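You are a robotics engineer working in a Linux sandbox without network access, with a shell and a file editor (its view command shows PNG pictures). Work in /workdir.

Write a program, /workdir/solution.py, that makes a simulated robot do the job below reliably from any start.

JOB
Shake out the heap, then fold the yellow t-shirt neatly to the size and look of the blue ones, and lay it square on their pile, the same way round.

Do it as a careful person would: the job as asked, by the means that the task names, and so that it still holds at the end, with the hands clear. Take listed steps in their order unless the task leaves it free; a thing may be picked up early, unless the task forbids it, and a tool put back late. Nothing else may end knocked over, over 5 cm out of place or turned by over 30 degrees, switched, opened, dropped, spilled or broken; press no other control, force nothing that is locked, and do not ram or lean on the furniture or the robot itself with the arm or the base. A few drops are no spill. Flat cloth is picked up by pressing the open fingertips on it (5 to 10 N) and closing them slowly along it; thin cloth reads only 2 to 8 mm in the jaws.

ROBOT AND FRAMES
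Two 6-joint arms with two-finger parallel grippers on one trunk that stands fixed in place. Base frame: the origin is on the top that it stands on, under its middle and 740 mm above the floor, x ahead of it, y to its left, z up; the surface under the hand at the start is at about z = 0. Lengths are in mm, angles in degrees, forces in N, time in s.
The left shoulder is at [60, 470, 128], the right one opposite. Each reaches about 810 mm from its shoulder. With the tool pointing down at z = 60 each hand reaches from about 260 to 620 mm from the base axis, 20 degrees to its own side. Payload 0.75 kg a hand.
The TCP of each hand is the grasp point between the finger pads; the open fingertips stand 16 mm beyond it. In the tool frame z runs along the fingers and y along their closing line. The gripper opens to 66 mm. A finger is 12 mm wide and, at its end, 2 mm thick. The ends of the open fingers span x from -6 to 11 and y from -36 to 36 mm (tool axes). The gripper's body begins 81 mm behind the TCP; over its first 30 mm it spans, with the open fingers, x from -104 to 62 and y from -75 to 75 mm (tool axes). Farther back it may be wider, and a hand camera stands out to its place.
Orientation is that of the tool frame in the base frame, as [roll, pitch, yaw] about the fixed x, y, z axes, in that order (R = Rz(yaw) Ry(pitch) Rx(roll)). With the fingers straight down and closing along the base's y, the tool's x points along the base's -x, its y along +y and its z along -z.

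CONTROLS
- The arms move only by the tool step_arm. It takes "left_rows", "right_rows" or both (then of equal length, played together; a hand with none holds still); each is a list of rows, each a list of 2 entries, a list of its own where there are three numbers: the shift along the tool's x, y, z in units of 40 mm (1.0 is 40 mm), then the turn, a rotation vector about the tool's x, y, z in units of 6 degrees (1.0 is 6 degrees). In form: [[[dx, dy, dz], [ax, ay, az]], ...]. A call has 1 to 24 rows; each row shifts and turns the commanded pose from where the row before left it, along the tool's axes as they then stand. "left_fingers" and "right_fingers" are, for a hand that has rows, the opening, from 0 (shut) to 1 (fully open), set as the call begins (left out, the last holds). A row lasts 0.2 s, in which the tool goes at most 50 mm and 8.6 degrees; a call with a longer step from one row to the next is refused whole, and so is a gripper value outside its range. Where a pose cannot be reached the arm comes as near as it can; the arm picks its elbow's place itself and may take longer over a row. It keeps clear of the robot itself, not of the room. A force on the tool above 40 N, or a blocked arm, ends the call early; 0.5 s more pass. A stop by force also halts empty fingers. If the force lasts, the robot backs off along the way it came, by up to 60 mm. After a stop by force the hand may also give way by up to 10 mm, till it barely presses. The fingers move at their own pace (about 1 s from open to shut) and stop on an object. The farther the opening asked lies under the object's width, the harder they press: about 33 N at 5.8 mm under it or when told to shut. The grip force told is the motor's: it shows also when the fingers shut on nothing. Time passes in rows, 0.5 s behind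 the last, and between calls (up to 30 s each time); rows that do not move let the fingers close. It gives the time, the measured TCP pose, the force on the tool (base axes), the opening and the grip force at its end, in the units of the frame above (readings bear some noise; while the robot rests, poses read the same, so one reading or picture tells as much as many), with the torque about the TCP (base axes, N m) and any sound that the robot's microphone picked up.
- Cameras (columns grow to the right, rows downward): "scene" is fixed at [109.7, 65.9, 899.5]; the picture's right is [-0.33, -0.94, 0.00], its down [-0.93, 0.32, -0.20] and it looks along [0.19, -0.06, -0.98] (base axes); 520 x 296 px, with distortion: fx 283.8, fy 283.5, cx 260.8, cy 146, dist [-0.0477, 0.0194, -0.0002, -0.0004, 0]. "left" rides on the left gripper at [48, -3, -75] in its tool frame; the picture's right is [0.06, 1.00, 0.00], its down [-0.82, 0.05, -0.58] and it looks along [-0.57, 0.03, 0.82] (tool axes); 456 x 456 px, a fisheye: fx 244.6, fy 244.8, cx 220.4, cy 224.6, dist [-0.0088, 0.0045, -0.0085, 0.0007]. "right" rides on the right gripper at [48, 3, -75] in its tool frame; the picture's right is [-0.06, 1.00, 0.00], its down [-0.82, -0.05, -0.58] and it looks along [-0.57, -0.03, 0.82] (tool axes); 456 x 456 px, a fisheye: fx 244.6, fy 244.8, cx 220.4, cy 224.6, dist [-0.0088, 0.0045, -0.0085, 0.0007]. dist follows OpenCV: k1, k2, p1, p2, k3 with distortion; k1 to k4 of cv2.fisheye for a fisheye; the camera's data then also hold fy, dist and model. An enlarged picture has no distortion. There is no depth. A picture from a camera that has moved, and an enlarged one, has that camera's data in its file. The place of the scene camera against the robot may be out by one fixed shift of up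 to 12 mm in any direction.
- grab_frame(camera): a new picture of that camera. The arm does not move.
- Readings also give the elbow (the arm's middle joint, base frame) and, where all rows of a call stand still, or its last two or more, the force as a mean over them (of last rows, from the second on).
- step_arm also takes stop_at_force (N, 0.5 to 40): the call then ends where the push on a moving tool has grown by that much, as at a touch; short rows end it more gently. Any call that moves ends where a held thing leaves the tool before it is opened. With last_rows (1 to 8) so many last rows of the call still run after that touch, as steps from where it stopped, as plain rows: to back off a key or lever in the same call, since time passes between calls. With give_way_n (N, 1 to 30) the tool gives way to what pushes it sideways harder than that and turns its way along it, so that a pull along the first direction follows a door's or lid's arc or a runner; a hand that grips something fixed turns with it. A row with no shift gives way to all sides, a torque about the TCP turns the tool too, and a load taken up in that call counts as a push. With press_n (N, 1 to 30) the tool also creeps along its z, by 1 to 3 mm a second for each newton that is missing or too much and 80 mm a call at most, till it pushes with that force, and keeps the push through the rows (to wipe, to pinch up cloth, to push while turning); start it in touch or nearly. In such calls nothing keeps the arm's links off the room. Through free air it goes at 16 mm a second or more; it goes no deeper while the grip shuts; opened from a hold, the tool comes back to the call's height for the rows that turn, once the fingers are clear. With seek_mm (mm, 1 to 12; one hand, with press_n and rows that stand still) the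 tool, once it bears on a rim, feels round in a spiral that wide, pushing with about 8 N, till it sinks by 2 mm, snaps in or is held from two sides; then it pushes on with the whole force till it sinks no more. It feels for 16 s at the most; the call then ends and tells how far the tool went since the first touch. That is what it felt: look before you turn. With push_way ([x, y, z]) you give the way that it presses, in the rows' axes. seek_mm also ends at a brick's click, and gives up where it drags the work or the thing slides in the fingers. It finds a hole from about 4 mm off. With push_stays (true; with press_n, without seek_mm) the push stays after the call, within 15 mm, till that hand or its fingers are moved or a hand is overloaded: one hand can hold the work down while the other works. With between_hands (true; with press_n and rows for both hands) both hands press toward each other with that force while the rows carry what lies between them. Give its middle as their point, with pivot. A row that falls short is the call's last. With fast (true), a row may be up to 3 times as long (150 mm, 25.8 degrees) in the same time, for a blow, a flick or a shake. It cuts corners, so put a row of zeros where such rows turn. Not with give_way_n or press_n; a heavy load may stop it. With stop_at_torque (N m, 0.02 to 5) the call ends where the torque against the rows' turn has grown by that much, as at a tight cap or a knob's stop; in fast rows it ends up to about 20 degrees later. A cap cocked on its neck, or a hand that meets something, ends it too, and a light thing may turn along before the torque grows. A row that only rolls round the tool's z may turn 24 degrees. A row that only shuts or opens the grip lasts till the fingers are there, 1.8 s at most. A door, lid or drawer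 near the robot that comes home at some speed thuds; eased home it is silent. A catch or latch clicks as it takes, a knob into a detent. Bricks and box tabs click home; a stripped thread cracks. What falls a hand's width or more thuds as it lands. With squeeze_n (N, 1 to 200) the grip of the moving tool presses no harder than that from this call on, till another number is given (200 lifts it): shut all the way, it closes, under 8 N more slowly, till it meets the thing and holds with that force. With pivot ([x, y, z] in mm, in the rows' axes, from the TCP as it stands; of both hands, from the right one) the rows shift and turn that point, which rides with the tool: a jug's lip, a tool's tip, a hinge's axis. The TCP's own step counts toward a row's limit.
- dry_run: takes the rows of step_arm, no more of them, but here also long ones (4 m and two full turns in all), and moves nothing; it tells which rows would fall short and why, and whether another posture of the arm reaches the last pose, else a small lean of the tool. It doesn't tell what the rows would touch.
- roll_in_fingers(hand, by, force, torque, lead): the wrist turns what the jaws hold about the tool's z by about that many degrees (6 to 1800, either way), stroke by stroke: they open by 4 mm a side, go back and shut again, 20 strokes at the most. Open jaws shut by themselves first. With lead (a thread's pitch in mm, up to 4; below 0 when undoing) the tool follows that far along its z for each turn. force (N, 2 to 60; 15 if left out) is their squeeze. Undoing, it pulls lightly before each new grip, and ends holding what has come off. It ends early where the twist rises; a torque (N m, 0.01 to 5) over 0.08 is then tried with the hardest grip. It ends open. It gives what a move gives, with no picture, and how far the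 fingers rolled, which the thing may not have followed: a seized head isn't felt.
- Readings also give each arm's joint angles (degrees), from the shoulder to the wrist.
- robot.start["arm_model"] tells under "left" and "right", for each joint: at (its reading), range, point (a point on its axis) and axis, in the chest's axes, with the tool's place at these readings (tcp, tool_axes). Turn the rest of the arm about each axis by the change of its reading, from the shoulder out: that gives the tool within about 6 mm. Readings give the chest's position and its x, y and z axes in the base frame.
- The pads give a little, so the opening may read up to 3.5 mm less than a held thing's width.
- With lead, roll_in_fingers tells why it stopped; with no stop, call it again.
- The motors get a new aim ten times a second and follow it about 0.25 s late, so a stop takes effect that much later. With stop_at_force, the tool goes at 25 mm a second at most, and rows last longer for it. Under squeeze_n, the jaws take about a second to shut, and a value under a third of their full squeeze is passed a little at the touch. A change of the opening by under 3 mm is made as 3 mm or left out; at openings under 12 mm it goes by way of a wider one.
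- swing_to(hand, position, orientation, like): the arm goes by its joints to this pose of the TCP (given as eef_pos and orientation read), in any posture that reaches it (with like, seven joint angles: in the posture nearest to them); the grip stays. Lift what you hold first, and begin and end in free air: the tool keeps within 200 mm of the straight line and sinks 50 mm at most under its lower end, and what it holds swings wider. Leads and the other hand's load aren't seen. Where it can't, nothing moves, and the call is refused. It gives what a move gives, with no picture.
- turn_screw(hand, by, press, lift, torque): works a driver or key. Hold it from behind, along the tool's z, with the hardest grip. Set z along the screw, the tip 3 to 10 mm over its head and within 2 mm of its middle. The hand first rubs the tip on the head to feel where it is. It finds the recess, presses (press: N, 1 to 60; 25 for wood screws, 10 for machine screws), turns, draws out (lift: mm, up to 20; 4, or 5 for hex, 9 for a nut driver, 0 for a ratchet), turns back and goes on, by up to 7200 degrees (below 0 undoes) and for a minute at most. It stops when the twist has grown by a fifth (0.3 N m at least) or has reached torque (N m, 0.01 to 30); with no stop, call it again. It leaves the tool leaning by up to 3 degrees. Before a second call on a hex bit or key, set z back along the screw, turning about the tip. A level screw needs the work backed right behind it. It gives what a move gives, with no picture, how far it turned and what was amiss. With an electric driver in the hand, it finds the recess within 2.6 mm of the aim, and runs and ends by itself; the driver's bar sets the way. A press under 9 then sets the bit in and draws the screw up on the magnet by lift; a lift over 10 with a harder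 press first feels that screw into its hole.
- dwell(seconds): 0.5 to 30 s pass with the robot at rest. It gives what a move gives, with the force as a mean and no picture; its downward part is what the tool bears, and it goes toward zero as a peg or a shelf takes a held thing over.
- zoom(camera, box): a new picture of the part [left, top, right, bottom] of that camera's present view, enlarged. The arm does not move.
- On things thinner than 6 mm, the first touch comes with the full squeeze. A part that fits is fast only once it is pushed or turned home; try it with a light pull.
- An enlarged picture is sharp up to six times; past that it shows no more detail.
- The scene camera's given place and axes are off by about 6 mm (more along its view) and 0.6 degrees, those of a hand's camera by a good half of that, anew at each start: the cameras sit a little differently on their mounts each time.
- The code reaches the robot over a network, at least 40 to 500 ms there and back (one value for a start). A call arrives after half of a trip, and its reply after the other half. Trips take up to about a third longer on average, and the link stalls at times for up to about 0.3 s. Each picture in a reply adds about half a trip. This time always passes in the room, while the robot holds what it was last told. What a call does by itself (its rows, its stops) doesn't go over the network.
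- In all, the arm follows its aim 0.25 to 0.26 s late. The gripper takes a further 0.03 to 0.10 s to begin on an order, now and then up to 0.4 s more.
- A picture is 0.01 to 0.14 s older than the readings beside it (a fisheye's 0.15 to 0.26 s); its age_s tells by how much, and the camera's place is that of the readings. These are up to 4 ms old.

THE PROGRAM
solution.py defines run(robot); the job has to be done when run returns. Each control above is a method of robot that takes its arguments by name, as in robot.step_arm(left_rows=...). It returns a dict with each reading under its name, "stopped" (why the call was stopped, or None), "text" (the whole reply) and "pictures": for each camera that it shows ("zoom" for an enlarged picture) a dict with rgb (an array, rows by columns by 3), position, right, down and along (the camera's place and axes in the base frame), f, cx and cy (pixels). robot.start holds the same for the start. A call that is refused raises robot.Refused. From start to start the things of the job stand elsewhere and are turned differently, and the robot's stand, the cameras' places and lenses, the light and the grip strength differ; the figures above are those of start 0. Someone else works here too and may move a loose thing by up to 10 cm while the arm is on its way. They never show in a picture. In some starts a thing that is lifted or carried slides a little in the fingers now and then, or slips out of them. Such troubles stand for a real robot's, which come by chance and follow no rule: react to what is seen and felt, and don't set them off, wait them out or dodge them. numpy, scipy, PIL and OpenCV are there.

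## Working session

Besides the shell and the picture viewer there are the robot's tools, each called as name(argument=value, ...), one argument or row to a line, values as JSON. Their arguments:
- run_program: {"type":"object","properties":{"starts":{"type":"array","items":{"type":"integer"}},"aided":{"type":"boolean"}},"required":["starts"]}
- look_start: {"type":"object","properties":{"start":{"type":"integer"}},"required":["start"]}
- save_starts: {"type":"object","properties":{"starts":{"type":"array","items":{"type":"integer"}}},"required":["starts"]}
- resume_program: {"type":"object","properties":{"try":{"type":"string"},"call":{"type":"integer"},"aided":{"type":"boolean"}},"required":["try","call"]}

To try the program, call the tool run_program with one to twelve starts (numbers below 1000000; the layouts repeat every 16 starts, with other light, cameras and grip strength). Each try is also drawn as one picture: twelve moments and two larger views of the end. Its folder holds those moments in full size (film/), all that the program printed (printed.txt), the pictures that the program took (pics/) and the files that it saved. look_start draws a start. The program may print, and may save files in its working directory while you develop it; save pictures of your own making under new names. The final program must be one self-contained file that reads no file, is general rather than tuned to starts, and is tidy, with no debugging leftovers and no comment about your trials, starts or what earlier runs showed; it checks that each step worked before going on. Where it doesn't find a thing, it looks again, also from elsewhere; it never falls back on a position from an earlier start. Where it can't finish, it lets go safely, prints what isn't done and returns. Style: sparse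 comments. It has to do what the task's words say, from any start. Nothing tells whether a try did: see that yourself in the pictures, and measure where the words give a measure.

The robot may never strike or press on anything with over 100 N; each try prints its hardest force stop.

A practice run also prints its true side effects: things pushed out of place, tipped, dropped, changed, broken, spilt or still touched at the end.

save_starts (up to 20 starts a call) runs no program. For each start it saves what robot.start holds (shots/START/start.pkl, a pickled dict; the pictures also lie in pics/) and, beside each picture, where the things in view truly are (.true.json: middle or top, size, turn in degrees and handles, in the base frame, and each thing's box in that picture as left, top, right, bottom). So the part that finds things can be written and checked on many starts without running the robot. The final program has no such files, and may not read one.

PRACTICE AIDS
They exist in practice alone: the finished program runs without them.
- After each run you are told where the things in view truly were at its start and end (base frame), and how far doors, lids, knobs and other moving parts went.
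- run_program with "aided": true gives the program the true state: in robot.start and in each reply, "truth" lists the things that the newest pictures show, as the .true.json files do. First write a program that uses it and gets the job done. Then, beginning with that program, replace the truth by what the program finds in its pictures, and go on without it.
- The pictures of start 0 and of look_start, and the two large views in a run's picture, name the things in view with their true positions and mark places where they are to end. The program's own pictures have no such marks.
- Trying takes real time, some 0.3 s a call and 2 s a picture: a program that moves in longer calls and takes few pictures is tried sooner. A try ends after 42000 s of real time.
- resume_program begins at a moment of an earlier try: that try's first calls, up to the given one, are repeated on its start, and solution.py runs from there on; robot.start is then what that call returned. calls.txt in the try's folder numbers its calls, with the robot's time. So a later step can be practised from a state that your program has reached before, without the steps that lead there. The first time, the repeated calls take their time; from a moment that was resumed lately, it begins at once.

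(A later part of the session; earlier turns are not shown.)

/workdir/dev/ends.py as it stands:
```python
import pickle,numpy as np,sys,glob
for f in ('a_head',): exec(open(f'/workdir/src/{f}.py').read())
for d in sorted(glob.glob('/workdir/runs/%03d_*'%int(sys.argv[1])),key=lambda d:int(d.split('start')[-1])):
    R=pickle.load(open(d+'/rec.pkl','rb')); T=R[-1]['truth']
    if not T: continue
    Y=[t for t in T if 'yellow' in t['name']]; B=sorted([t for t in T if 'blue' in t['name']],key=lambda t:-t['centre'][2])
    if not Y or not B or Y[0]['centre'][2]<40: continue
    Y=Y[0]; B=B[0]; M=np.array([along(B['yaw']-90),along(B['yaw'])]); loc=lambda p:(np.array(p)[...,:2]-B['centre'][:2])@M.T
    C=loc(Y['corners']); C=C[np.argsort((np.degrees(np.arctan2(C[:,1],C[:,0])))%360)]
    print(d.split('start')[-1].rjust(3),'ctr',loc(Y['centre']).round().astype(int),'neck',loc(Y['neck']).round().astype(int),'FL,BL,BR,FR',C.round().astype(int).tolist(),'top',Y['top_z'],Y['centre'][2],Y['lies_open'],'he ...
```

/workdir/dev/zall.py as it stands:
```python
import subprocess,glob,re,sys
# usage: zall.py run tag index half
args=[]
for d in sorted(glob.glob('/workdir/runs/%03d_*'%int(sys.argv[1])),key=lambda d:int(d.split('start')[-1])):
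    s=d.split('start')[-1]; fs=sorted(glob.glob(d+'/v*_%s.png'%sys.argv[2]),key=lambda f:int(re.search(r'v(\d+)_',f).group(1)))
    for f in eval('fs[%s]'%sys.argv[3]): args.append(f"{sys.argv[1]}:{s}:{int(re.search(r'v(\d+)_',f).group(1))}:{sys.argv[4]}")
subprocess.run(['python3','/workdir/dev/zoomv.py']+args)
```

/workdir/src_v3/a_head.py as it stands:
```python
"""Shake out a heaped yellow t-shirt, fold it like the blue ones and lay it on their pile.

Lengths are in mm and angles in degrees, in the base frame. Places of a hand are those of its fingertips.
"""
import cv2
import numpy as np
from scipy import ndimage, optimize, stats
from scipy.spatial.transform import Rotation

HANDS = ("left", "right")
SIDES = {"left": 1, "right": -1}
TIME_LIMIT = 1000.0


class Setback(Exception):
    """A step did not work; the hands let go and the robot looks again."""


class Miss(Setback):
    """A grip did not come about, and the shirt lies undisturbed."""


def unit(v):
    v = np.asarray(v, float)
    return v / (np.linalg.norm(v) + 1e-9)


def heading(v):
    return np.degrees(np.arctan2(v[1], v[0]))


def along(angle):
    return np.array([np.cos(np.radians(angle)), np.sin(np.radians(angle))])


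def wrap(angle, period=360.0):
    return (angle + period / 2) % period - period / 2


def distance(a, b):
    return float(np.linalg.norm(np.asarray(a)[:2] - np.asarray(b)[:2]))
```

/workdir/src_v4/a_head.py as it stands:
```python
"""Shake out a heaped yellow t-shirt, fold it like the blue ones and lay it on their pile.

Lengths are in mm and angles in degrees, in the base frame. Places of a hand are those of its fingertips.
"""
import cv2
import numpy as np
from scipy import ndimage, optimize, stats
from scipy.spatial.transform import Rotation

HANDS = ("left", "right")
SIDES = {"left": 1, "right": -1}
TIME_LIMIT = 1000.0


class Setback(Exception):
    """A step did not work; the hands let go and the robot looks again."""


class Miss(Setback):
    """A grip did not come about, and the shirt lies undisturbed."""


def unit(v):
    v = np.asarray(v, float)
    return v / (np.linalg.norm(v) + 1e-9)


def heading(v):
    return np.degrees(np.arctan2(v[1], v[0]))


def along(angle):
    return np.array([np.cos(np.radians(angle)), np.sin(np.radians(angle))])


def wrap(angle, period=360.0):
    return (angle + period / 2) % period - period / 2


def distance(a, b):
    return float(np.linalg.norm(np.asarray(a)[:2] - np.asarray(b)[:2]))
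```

run_program(
  starts=[48,49,50,51,52,54,55,56,58,59,61,63],
  aided=true,
)

```text
start 48: the program ran to its end; ended at 243 s after 134 calls; force stops 0; side effects: none; picture: runs/037_start48/film.png
truly, at the start (base frame, mm): yellow t-shirt middle [224.0, 17.0, 32.0], its own corners (two of the hem, then the upper outer ends) [[220.0, 96.0, 1.0], [228.0, 24.0, 1.0], [126.0, -32.0, 1.0], [301.0, 72.0, 1.0]], the middle of its top edge [202.0, -67.0, 5.0], 21% lying open; folded blue t-shirt middle [310.0, -349.0, 31.0], turned 93.0 degrees; folded blue t-shirt middle [298.0, -355.0, 10.0], turned 91.0 degrees
truly, at the end (base frame, mm): yellow t-shirt middle [318.0, -346.0, 57.0], its own corners (two of the hem, then the upper outer ends) [[224.0, -392.0, 48.0], [233.0, -337.0, 60.0], [264.0, -395.0, 72.0], [245.0, -317.0, 55.0]], the middle of its top edge [216.0, -362.0, 48.0], 26% lying open; folded blue t-shirt middle [311.0, -350.0, 31.0], turned 99.0 degrees; folded blue t-shirt middle [299.0, -361.0, 10.0], turned 98.0 degrees
END None

start 49: the program ran to its end; ended at 249 s after 125 calls; force stops 0; side effects: none; picture: runs/037_start49/film.png
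truly, at the start (base frame, mm): yellow t-shirt middle [252.0, -30.0, 35.0], its own corners (two of the hem, then the upper outer ends) [[208.0, -23.0, 1.0], [258.0, -3.0, 2.0], [368.0, -21.0, 1.0], [212.0, -88.0, 1.0]], the middle of its top edge [282.0, -31.0, 56.0], 18% lying open; folded blue t-shirt middle [339.0, -425.0, 31.0], turned 81.0 degrees; folded blue t-shirt middle [330.0, -422.0, 10.0], turned 79.0 degrees
truly, at the end (base frame, mm): yellow t-shirt middle [347.0, -408.0, 56.0], its own corners (two of the hem, then the upper outer ends) [[244.0, -494.0, 54.0], [251.0, -375.0, 53.0], [293.0, -452.0, 64.0], [312.0, -363.0, 63.0]], the middle of its top edge [242.0, -394.0, 51.0], 26% lying open; folded blue t-shirt middle [341.0, -418.0, 31.0], turned 90.0 degrees; folded blue t-shirt middle [330.0, -420.0, 10.0], turned 89.0 degrees
Gripping again: the right hand has not got all the cloth
END None

start 50: the program ran to its end; ended at 332 s after 148 calls; force stops 0; side effects: none; picture: runs/037_start50/film.png
truly, at the start (base frame, mm): yellow t-shirt middle [274.0, -33.0, 32.0], its own corners (two of the hem, then the upper outer ends) [[270.0, 46.0, 1.0], [278.0, -26.0, 1.0], [176.0, -82.0, 1.0], [351.0, 22.0, 1.0]], the middle of its top edge [252.0, -117.0, 5.0], 21% lying open; folded blue t-shirt middle [305.0, -359.0, 31.0], turned 115.0 degrees; folded blue t-shirt middle [298.0, -365.0, 10.0], turned 112.0 degrees
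truly, at the end (base frame, mm): yellow t-shirt middle [322.0, -349.0, 57.0], its own corners (two of the hem, then the upper outer ends) [[248.0, -409.0, 50.0], [226.0, -382.0, 47.0], [302.0, -416.0, 71.0], [283.0, -342.0, 53.0]], the middle of its top edge [229.0, -390.0, 48.0], 25% lying open; folded blue t-shirt middle [313.0, -354.0, 31.0], turned 121.0 degrees; folded blue t-shirt middle [307.0, -357.0, 10.0], turned 119.0 degrees
END None

start 51: the program ran to its end; ended at 216 s after 123 calls; force stops 0; side effects: none; picture: runs/037_start51/film.png
truly, at the start (base frame, mm): yellow t-shirt middle [224.0, 17.0, 32.0], its own corners (two of the hem, then the upper outer ends) [[220.0, 96.0, 1.0], [228.0, 24.0, 1.0], [126.0, -32.0, 1.0], [301.0, 72.0, 1.0]], the middle of its top edge [202.0, -67.0, 5.0], 21% lying open; folded blue t-shirt middle [325.0, -299.0, 31.0], turned 111.0 degrees; folded blue t-shirt middle [317.0, -307.0, 10.0], turned 108.0 degrees
truly, at the end (base frame, mm): yellow t-shirt middle [321.0, -310.0, 56.0], its own corners (two of the hem, then the upper outer ends) [[247.0, -391.0, 47.0], [224.0, -316.0, 47.0], [288.0, -358.0, 66.0], [281.0, -302.0, 55.0]], the middle of its top edge [225.0, -351.0, 44.0], 28% lying open; folded blue t-shirt middle [323.0, -298.0, 31.0], turned 111.0 degrees; folded blue t-shirt middle [314.0, -305.0, 10.0], turned 109.0 degrees
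END the shirt lies on the pile, but its size is off

start 52: the program ran to its end; ended at 236 s after 120 calls; force stops 0; side effects: none; picture: runs/037_start52/film.png
truly, at the start (base frame, mm): yellow t-shirt middle [202.0, 20.0, 35.0], its own corners (two of the hem, then the upper outer ends) [[158.0, 27.0, 1.0], [208.0, 47.0, 2.0], [318.0, 29.0, 1.0], [162.0, -38.0, 1.0]], the middle of its top edge [232.0, 19.0, 56.0], 18% lying open; folded blue t-shirt middle [308.0, -346.0, 31.0], turned 117.0 degrees; folded blue t-shirt middle [302.0, -351.0, 10.0], turned 114.0 degrees
truly, at the end (base frame, mm): yellow t-shirt middle [310.0, -335.0, 57.0], its own corners (two of the hem, then the upper outer ends) [[245.0, -392.0, 46.0], [233.0, -362.0, 45.0], [281.0, -428.0, 58.0], [250.0, -315.0, 63.0]], the middle of its top edge [210.0, -391.0, 41.0], 26% lying open; folded blue t-shirt middle [309.0, -336.0, 31.0], turned 116.0 degrees; folded blue t-shirt middle [302.0, -340.0, 10.0], turned 114.0 degrees
END None

start 54: the program ran to its end; ended at 236 s after 122 calls; force stops 0; side effects: none; picture: runs/037_start54/film.png
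truly, at the start (base frame, mm): yellow t-shirt middle [228.0, 20.0, 35.0], its own corners (two of the hem, then the upper outer ends) [[272.0, 13.0, 1.0], [222.0, -7.0, 2.0], [112.0, 10.0, 1.0], [268.0, 78.0, 1.0]], the middle of its top edge [198.0, 21.0, 56.0], 18% lying open; folded blue t-shirt middle [305.0, -332.0, 31.0], turned 66.0 degrees; folded blue t-shirt middle [296.0, -337.0, 10.0], turned 64.0 degrees
truly, at the end (base frame, mm): yellow t-shirt middle [299.0, -351.0, 57.0], its own corners (two of the hem, then the upper outer ends) [[202.0, -361.0, 47.0], [232.0, -305.0, 47.0], [219.0, -386.0, 62.0], [248.0, -294.0, 61.0]], the middle of its top edge [192.0, -328.0, 43.0], 25% lying open; folded blue t-shirt middle [302.0, -336.0, 31.0], turned 75.0 degrees; folded blue t-shirt middle [294.0, -333.0, 10.0], turned 74.0 degrees
END None

start 55: the program ran to its end; ended at 320 s after 170 calls; force stops 0; side effects: none; picture: runs/037_start55/film.png
truly, at the start (base frame, mm): yellow t-shirt middle [256.0, -27.0, 32.0], its own corners (two of the hem, then the upper outer ends) [[260.0, -106.0, 1.0], [252.0, -34.0, 1.0], [354.0, 22.0, 1.0], [179.0, -82.0, 1.0]], the middle of its top edge [278.0, 57.0, 5.0], 21% lying open; folded blue t-shirt middle [304.0, -425.0, 31.0], turned 100.0 degrees; folded blue t-shirt middle [293.0, -437.0, 10.0], turned 98.0 degrees
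truly, at the end (base frame, mm): yellow t-shirt middle [316.0, -409.0, 59.0], its own corners (two of the hem, then the upper outer ends) [[282.0, -528.0, 59.0], [232.0, -425.0, 55.0], [273.0, -462.0, 66.0], [258.0, -378.0, 56.0]], the middle of its top edge [210.0, -420.0, 45.0], 26% lying open; folded blue t-shirt middle [312.0, -423.0, 31.0], turned 109.0 degrees; folded blue t-shirt middle [302.0, -430.0, 10.0], turned 104.0 degrees
Gripping again: the right hand has not got all the cloth
END the shirt lies on the pile, but its collar is off the middle

start 56: the program ran to its end; ended at 327 s after 141 calls; force stops 0; side effects: none; picture: runs/037_start56/film.png
truly, at the start (base frame, mm): yellow t-shirt middle [252.0, 20.0, 35.0], its own corners (two of the hem, then the upper outer ends) [[208.0, 27.0, 1.0], [258.0, 47.0, 2.0], [368.0, 29.0, 1.0], [212.0, -38.0, 1.0]], the middle of its top edge [282.0, 19.0, 56.0], 18% lying open; folded blue t-shirt middle [268.0, -294.0, 31.0], turned 123.0 degrees; folded blue t-shirt middle [263.0, -299.0, 10.0], turned 120.0 degrees
truly, at the end (base frame, mm): yellow t-shirt middle [255.0, 92.0, 5.0], its own corners (two of the hem, then the upper outer ends) [[121.0, -122.0, 8.0], [352.0, -133.0, 2.0], [490.0, 160.0, 7.0], [224.0, 217.0, 10.0]], the middle of its top edge [259.0, 285.0, 2.0], 83% lying open; folded blue t-shirt middle [268.0, -294.0, 31.0], turned 123.0 degrees; folded blue t-shirt middle [263.0, -299.0, 10.0], turned 120.0 degrees
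END the shirt is not folded and stacked: the shirt does not lie open

start 58: the program ran to its end; ended at 208 s after 125 calls; force stops 0; side effects: none; picture: runs/037_start58/film.png
truly, at the start (base frame, mm): yellow t-shirt middle [202.0, 20.0, 35.0], its own corners (two of the hem, then the upper outer ends) [[158.0, 27.0, 1.0], [208.0, 47.0, 2.0], [318.0, 29.0, 1.0], [162.0, -38.0, 1.0]], the middle of its top edge [232.0, 19.0, 56.0], 18% lying open; folded blue t-shirt middle [283.0, -318.0, 31.0], turned 118.0 degrees; folded blue t-shirt middle [277.0, -323.0, 10.0], turned 115.0 degrees
truly, at the end (base frame, mm): yellow t-shirt middle [289.0, -337.0, 58.0], its own corners (two of the hem, then the upper outer ends) [[241.0, -441.0, 49.0], [208.0, -371.0, 51.0], [273.0, -420.0, 72.0], [252.0, -342.0, 50.0]], the middle of its top edge [198.0, -390.0, 44.0], 25% lying open; folded blue t-shirt middle [283.0, -325.0, 31.0], turned 117.0 degrees; folded blue t-shirt middle [276.0, -329.0, 10.0], turned 115.0 degrees
END the shirt lies on the pile, but its edges are off the pile's

start 59: the program ran to its end; ended at 254 s after 124 calls; force stops 0; side effects: none; picture: runs/037_start59/film.png
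truly, at the start (base frame, mm): yellow t-shirt middle [252.0, -30.0, 35.0], its own corners (two of the hem, then the upper outer ends) [[208.0, -23.0, 1.0], [258.0, -3.0, 2.0], [368.0, -21.0, 1.0], [212.0, -88.0, 1.0]], the middle of its top edge [282.0, -31.0, 56.0], 18% lying open; folded blue t-shirt middle [316.0, -422.0, 31.0], turned 79.0 degrees; folded blue t-shirt middle [306.0, -420.0, 10.0], turned 76.0 degrees
truly, at the end (base frame, mm): yellow t-shirt middle [325.0, -393.0, 56.0], its own corners (two of the hem, then the upper outer ends) [[219.0, -418.0, 56.0], [242.0, -352.0, 50.0], [261.0, -434.0, 67.0], [268.0, -346.0, 65.0]], the middle of its top edge [224.0, -370.0, 45.0], 26% lying open; folded blue t-shirt middle [315.0, -396.0, 31.0], turned 79.0 degrees; folded blue t-shirt middle [306.0, -392.0, 10.0], turned 77.0 degrees
END None

start 61: the program ran to its end; ended at 476 s after 246 calls; force stops 0; side effects: none; picture: runs/037_start61/film.png
truly, at the start (base frame, mm): yellow t-shirt middle [274.0, 17.0, 32.0], its own corners (two of the hem, then the upper outer ends) [[270.0, 96.0, 1.0], [278.0, 24.0, 1.0], [176.0, -32.0, 1.0], [351.0, 72.0, 1.0]], the middle of its top edge [252.0, -67.0, 5.0], 21% lying open; folded blue t-shirt middle [273.0, -326.0, 31.0], turned 93.0 degrees; folded blue t-shirt middle [261.0, -332.0, 10.0], turned 90.0 degrees
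truly, at the end (base frame, mm): yellow t-shirt middle [289.0, -325.0, 58.0], its own corners (two of the hem, then the upper outer ends) [[193.0, -399.0, 47.0], [191.0, -340.0, 45.0], [252.0, -396.0, 65.0], [243.0, -290.0, 61.0]], the middle of its top edge [189.0, -353.0, 46.0], 24% lying open; folded blue t-shirt middle [288.0, -319.0, 31.0], turned 104.0 degrees; folded blue t-shirt middle [276.0, -331.0, 10.0], turned 103.0 degrees
END None

start 63: the program ran to its end; ended at 311 s after 141 calls; force stops 0; side effects: none; picture: runs/037_start63/film.png
truly, at the start (base frame, mm): yellow t-shirt middle [228.0, 20.0, 35.0], its own corners (two of the hem, then the upper outer ends) [[272.0, 13.0, 1.0], [222.0, -7.0, 2.0], [112.0, 10.0, 1.0], [268.0, 78.0, 1.0]], the middle of its top edge [198.0, 21.0, 56.0], 18% lying open; folded blue t-shirt middle [254.0, -301.0, 31.0], turned 86.0 degrees; folded blue t-shirt middle [244.0, -301.0, 10.0], turned 84.0 degrees
truly, at the end (base frame, mm): yellow t-shirt middle [257.0, 71.0, 4.0], its own corners (two of the hem, then the upper outer ends) [[100.0, -150.0, 5.0], [387.0, -159.0, 2.0], [491.0, 171.0, 2.0], [216.0, 187.0, 10.0]], the middle of its top edge [246.0, 268.0, 2.0], 89% lying open; folded blue t-shirt middle [254.0, -301.0, 31.0], turned 86.0 degrees; folded blue t-shirt middle [244.0, -301.0, 10.0], turned 84.0 degrees
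END the shirt is not folded and stacked: the shirt does not lie open
```

```bash
cd /workdir; python3 dev/story.py 37 | cut -c1-300; python3 dev/hem.py 37; python3 dev/ends.py 37; python3 dev/zall.py 37 laid : 150
```

```text
== 48 end t 242.5 
   v03 t7 fit0.413 -- (178,-117,190,221,23) w7.4 rope431 w3.3 
   v07 t66 fit0.905 -- (200,87,211,46,56) lay358 w3.7/3.3 
   v11 t95 fit0.937 FU (255,27,260,5,129) lay374 w6.7/7.0 
   v15 t124 fit0.972 F- (239,33,270,3,86) w2.2 
   t149 <v18> strip 433 [194, 166, 148] 3.5 -8 w4.8 
   t172 <v21> half 216 [194, 169] 1.6 -84 push 90 168 5 
   t197 <v26> half 215 [195, 169] 1.4 -84 w5.9/6.7 
   t230 <v34> laid [0.57 0.59 0.71 0.35 0.06 0.32 0.3 ] [([290.0, -182.0, 31.0], 8. push 270 174 0
== 49 end t 248.4 
   v02 t3 fit0.363 -- (196,36,233,0,-0) w4.9 rope444 w3.7 
   v06 t56 fit0.943 -- (169,112,217,46,50) lay353 w3.4/3.7 
   v10 t90 fit0.968 FU (241,48,273,355,136) lay384 w7.3/3.7 
   v14 t120 fit0.965 F- (231,31,269,4,79) w2.4 
   t143 <v17> strip 438 [190, 168, 152] 4.1 2 !the right hand has not got all the cloth w39.4/39.4 
   t161 <v19> strip 436 [190, 170, 150] 3.6 2 w4.4 
   t186 <v22> half 221 [191, 180] 0.8 -79 push 90 228 27 
   t202 <v26> half 221 [191, 180] 0.8 -79 w7.1/6.5 
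   t234 <v34> laid [1.03 0.45 0.63 0.15 0.36 0.74 0.71] [([300.0, -187.0, 31.0], 23 push 270 240 -29
== 50 end t 331.1 
   v02 t3 fit0.401 -- (322,-108,216,180,-0) w4.8 rope414 w4.6 
   v06 t66 fit0.928 -- (147,83,219,47,44) lay318 w3.8/2.7 
   v10 t104 fit0.926 -U (231,21,265,365,115) lay362 w3.2/3.0 
   v14 t138 fit0.973 F- (258,40,271,356,142) lay374 w3.4/3.0 
   v18 t167 fit0.962 FU (251,45,271,356,137) lay389 w3.4/3.2 
   v22 t201 fit0.969 F- (230,34,271,2,84) w2.9 
   t228 <v25> strip 444 [176, 160, 138] 1.6 -6 w7.2 
   t256 <v28> half 220 [181, 164] 0.9 -75 push 90 186 -22 
   t275 <v32> half 220 [181, 164] 1.0 -75 w6.3/6.5 
   t313 <v40> laid [0.82 0.64 0.74 0.35 0.21 0.63 0.26] [([264.0, -167.0, 31.0], 3. push 270 198 24
== 51 end t 216.2 
   v02 t2 fit0.436 -- (191,-95,200,180,0) w3.5 rope444 w3.0 
   v06 t57 fit0.925 -- (231,88,206,47,73) lay369 w3.5/7.8 
   v10 t91 fit0.954 FU (260,84,271,358,138) lay388 w7.5/3.8 
   v14 t119 fit0.966 F- (236,69,270,3,88) w2.5 
   t139 <v17> strip 440 [195, 174, 148] 2.0 -8 w5.5 
   t163 <v20> half 219 [193, 177] 1.3 -83 push 90 120 -7 
   t176 <v24> half 219 [193, 177] 1.5 -83 w5.5/5.5 
   t204 <v32> laid [0.89 1.07 0.62 0.05 0.13 0.   0.5 ] [([300.0, -191.0, 31.0], 9. push 270 114 10
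== 52 end t 235.8 
   v02 t3 fit0.357 -- (153,89,232,-0,0) w2.7 rope420 w3.7 
   v06 t63 fit0.925 -- (151,101,227,42,53) lay350 w3.1/4.4 
   v10 t94 fit0.969 FU (232,48,264,361,123) lay381 w3.1/7.1 
   v14 t125 fit0.977 F- (221,50,272,2,76) w3.1 
   t148 <v17> strip 434 [176, 160, 146] 3.2 -1 w4.8 
   t173 <v20> half 226 [176, 161] 3.1 -80 push 90 156 -23 
   t188 <v24> half 226 [176, 161] 3.0 -80 w5.4/6.8 
   t221 <v32> laid [0.74 0.47 0.61 0.57 0.18 0.11 0.49] [([282.0, -193.0, 31.0], 0. push 270 156 23
== 54 end t 235.6 
   v02 t3 fit0.357 -- (220,-101,214,180,0) w3.4 rope438 w4.0 
   v06 t59 fit0.863 -- (196,83,216,39,51) lay355 STOP:stopped in row 1 (right hand): the held  w3.4/4.2 
   v10 t92 fit0.966 FU (221,41,267,358,113) lay383 w3.1/3.1 
   v14 t120 fit0.968 F- (228,38,269,2,78) w3.0 
   t144 <v17> strip 435 [182, 158, 139] 4.4 -1 w4.6 
   t170 <v20> half 220 [182, 162] 2.5 -78 push 90 150 40 
   t187 <v24> half 221 [182, 163] 2.2 -78 w5.8/5.8 
   t221 <v32> laid [1.03 0.73 0.46 0.29 0.39 0.21 0.87] [([302.0, -192.0, 31.0], 17 push 270 138 -37
== 55 end t 320.2 
   v02 t3 fit0.396 -- (325,-88,224,180,-0) w2.8 rope425 w7.8 
   v06 t65 fit0.945 -- (218,88,357,271,94) w4.5 rope405 w2.2 
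   v10 t116 fit0.862 -U (180,105,220,46,57) lay350 w3.1/2.8 
   v14 t145 fit0.973 F- (242,24,267,361,138) lay363 STOP:stopped in row 2 (right hand): the held  w3.4/2.5 
   v18 t170 fit0.965 FU (246,42,272,-3,130) lay391 w2.8/3.4 
   v22 t196 fit0.973 F- (228,33,271,2,82) w2.8 
   t217 <v25> strip 438 [178, 161, 147] 6.2 -1 !the right hand has not got all the cloth w39.8/39.5 
   t233 <v27> strip 432 [178, 162, 147] 4.5 -1 w4.2 
   t256 <v30> half 225 [179, 178] 7.6 -72 push 90 264 -8 
   t272 <v34> half 225 [179, 178] 7.6 -72 w4.2/5.0 
   t306 <v42> laid [0.87 1.08 1.05 0.54 0.47 1.79 1.02] [([272.0, -154.0, 31.0], 4. push 270 276 8
== 56 end t 326.5 
   v02 t3 fit0.359 -- (196,79,233,-0,0) w3.3 rope424 w3.3 
   v06 t58 fit0.917 -- (145,97,222,44,41) lay346 w2.1/3.9 
   v10 t99 fit0.901 -U (230,91,258,4,122) lay305 w3.3/7.5 
   v14 t134 fit0.863 -- (265,45,265,101,152) lay318 w3.6/2.7 
   v18 t180 fit0.898 -- (230,95,275,357,132) lay335 w3.3/3.6 
   v22 t211 fit0.968 FU (239,90,265,-2,133) lay377 w3.3/3.3 
   v26 t239 fit0.969 F- (217,94,266,5,73) lay364 w3.0/3.3 
   v30 t266 fit0.969 FU (239,95,264,361,126) lay375 w3.3/7.2 
   v34 t298 fit0.973 F- (213,93,268,5,72) lay361 w3.0/2.7
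== 58 end t 207.5 
   v02 t2 fit0.351 -- (148,72,233,0,0) w3.5 rope438 STOP:stopped in row 3 (right hand): the held  w4.0 
   v06 t54 fit0.945 -- (178,97,220,45,59) lay361 w2.9/3.0 
   v10 t81 fit0.969 FU (255,54,268,-1,140) lay385 w7.6/2.8 
   v14 t108 fit0.973 F- (237,57,272,361,83) w3.1 
   t129 <v17> strip 433 [178, 157, 148] 7.2 -6 w4.4 
   t152 <v20> half 215 [178, 159] 1.0 -79 push 90 156 -28 
   t166 <v24> half 216 [178, 159] 0.9 -79 w5.5/5.5 
   t194 <v32> laid [1.08 0.42 0.92 1.08 0.17 0.11 0.36] [([256.0, -166.0, 31.0], -3 push 270 162 29
== 59 end t 253.0 
   v02 t3 fit0.348 -- (202,33,232,-0,0) w5.0 rope443 w3.1 
   v06 t63 fit0.95 -- (176,114,218,45,55) lay359 w7.2/3.1 
   v10 t98 fit0.97 FU (247,43,270,-5,135) lay382 w3.1/2.6 
   v14 t125 fit0.971 F- (237,31,271,3,81) w2.9 
   t149 <v17> strip 431 [185, 162, 144] 4.1 -2 w4.8 
   t175 <v20> half 217 [185, 164] 1.9 -84 push 90 222 27 
   t193 <v24> half 217 [185, 164] 1.9 -84 w7.4/5.8 
   t227 <v32> laid [0.43 0.25 0.77 0.17 0.19 0.53 0.32] [([307.0, -193.0, 31.0], 13 push 270 222 -20 push 90 12 -4
== 61 end t 475.5 
   v03 t7 fit0.419 -- (295,-135,204,225,-3) w2.9 rope429 w6.2 
   v07 t67 fit0.952 -- (205,83,354,273,90) w3.4 rope438 w3.7 
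   v11 t118 fit0.948 -- (230,97,356,267,98) w4.5 rope395 w6.6 
   v15 t178 fit0.92 -- (150,108,4,267,71) w8.6 rope398 w3.4 
   v19 t238 fit0.933 -- (156,111,233,39,82) lay357 STOP:stopped in row 1 (right hand): the held  w3.0/4.5 
   v23 t273 fit0.969 FU (244,30,269,-2,122) lay387 w3.2/4.0 
   v27 t299 fit0.969 F- (233,36,272,2,81) w3.2 
   t326 <v30> strip 437 [175, 155, 149] 3.7 -4 w6.6 
   t350 <v33> half 225 [175, 156] 1.3 -81 push 90 156 -5 
   t375 <v38> half 225 [175, 156] 1.2 -81 w6.6/5.8 
   t410 <v46> laid [0.78 0.96 0.66 0.25 0.12 0.21 0.33] [([265.0, -164.0, 31.0], 0. push 270 162 15 push 270 18 -5 push 90 12 -4 push 270 24 -7
== 63 end t 311.1 
   v02 t3 fit0.358 -- (315,-35,59,0,-0) w3.7 rope411 w3.1 
   v06 t62 fit0.808 -- (172,72,223,38,52) lay331 w3.4/3.7 
   v10 t103 fit0.928 -U (230,35,265,-1,134) lay316 w3.1/2.0 
   v14 t134 fit0.93 -- (240,55,271,-3,120) lay318 w3.1/3.1 
   v18 t165 fit0.913 -U (219,44,263,5,109) lay309 w3.1/3.4 
   v22 t195 fit0.926 -- (209,40,262,8,108) w3.4 rope408 w3.1 
   v26 t250 fit0.878 -U (156,108,225,43,38) lay357 w3.1/2.7 
   v30 t281 fit0.964 F- (257,46,265,1,138) lay358 w3.1/2.7 
   v34 t308 fit0.977 FU (258,55,268,-4,140)
37  48 strip top 38 | half top 47 hem [[-11, 1], [0, -5]] | laid top 37 hem [[4, -31], [21, 22]] | hang top 284 neck [147, -221, 62] hem [[27, -6, 6], [37, 33, 9]] L[ 164 -144  264] R[ 174 -261  274]
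37  49 strip top 50 | half top 48 hem [[-15, 18], [-6, 1]] | laid top 37 hem [[11, -99], [8, 19]] | hang top 291 neck [145, -227, 79] hem [[79, -66, -6], [27, 24, 1]] L[ 157 -162  278] R[ 200 -292  283]
37  50 strip top 32 | half top 43 hem [[-14, -10], [-11, 25]] | laid top 37 hem [[9, -25], [1, 9]] | hang top 283 neck [117, -175, 71] hem [[48, -13, 0], [42, 14, -5]] L[ 134 -115  278] R[ 143 -227  280]
37  51 strip top 50 | half top 56 hem [[-15, -12], [-1, 9]] | laid top 35 hem [[3, -46], [14, 32]] | hang top 284 neck [158, -234, 67] hem [[32, -32, -6], [28, 36, 4]] L[ 158 -140  275] R[ 186 -290  276]
37  52 strip top 31 | half top 48 hem [[0, 10], [18, 9]] | laid top 38 hem [[30, -18], [34, 16]] | hang top 299 neck [121, -192, 70] hem [[42, -10, 21], [40, 10, 30]] L[ 146 -122  285] R[ 153 -252  287]
37  54 strip top 30 | half top 50 hem [[-3, -4], [10, 9]] | laid top 38 hem [[18, -30], [32, 30]] | hang top 289 neck [154, -275, 68] hem [[53, 5, 13], [53, 47, 12]] L[ 155 -185  269] R[ 193 -294  279]
37  55 strip top 53 | half top 56 hem [[92, 41], [-15, 10]] | laid top 47 hem [[60, -115], [23, -6]] | hang top 298 neck [117, -150, 85] hem [[39, -107, 22], [34, 13, 1]] L[137 -97 283] R[ 149 -224  283]
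37  58 strip top 35 | half top 44 hem [[-18, 3], [6, 5]] | laid top 44 hem [[10, -65], [18, 10]] | hang top 282 neck [107, -179, 62] hem [[41, -52, 2], [26, 10, 20]] L[ 122 -103  276] R[ 135 -222  274]
37  59 strip top 34 | half top 48 hem [[-19, 8], [1, 8]] | laid top 36 hem [[6, -48], [13, 22]] | hang top 285 neck [169, -217, 65] hem [[43, -39, -7], [32, 21, 17]] L[ 172 -156  270] R[ 204 -281  273]
37  61 strip top 45 | half top 54 hem [[-25, 4], [-3, 11]] | laid top 38 hem [[-7, -45], [5, 13]] | hang top 292 neck [116, -192, 76] hem [[38, -27, -9], [33, 21, 3]] L[ 129 -112  280] R[ 133 -217  285]
 48 ctr [8 3] neck [-96   3] FL,BL,BR,FR [[111, 77], [-83, 102], [-96, -92], [107, -67]] top 78.0 57.0 0.26 hem [[-92, -28], [-75, 25]] slv [[-53, -37], [-60, 43]]
 49 ctr [ 6 10] neck [-99  24] FL,BL,BR,FR [[107, 89], [-86, 107], [-97, -76], [104, -66]] top 79.0 56.0 0.26 hem [[-97, -76], [-90, 43]] slv [[-48, -34], [-29, 55]]
 50 ctr [10  0] neck [-91  12] FL,BL,BR,FR [[117, 66], [-79, 99], [-96, -75], [100, -78]] top 79.0 57.0 0.25 hem [[-84, -14], [-89, 21]] slv [[-41, -47], [-20, 26]]
 51 ctr [ -6 -10] neck [-110  -14] FL,BL,BR,FR [[92, 75], [-102, 93], [-102, -107], [95, -87]] top 77.0 56.0 0.28 hem [[-104, -60], [-99, 19]] slv [[-54, -43], [-41, 11]]
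 52 ctr [1 0] neck [-113   -6] FL,BL,BR,FR [[99, 77], [-112, 83], [-97, -98], [101, -66]] top 79.0 57.0 0.26 hem [[-82, -22], [-80, 10]] slv [[-65, -70], [-44, 45]]
 54 ctr [  1 -15] neck [-108  -21] FL,BL,BR,FR [[94, 62], [-109, 63], [-95, -112], [98, -83]] top 80.0 57.0 0.25 hem [[-90, -50], [-76, 12]] slv [[-67, -70], [-63, 27]]
 55 ctr [ 8 12] neck [-95  36] FL,BL,BR,FR [[109, 75], [-103, 91], [-102, -56], [103, -54]] top 89.0 59.0 0.26 hem [[-63, -90], [-76, 24]] slv [[-50, -24], [-36, 60]]
 58 ctr [  0 -13] neck [-105  -19] FL,BL,BR,FR [[95, 69], [-112, 71], [-81, -113], [101, -65]] top 86.0 58.0 0.25 hem [[-90, -84], [-88, -7]] slv [[-52, -80], [-35, -1]]
 59 ctr [9 5] neck [-94   8] FL,BL,BR,FR [[115, 79], [-85, 97], [-89, -95], [101, -69]] top 78.0 56.0 0.26 hem [[-90, -40], [-80, 29]] slv [[-46, -48], [-56, 40]]
 61 ctr [ 0 -6] neck [-104   -9] FL,BL,BR,FR [[103, 61], [-105, 71], [-99, -95], [97, -65]] top 80.0 58.0 0.24 hem [[-112, -55], [-99, 3]] slv [[-54, -66], [-37, 39]]
```

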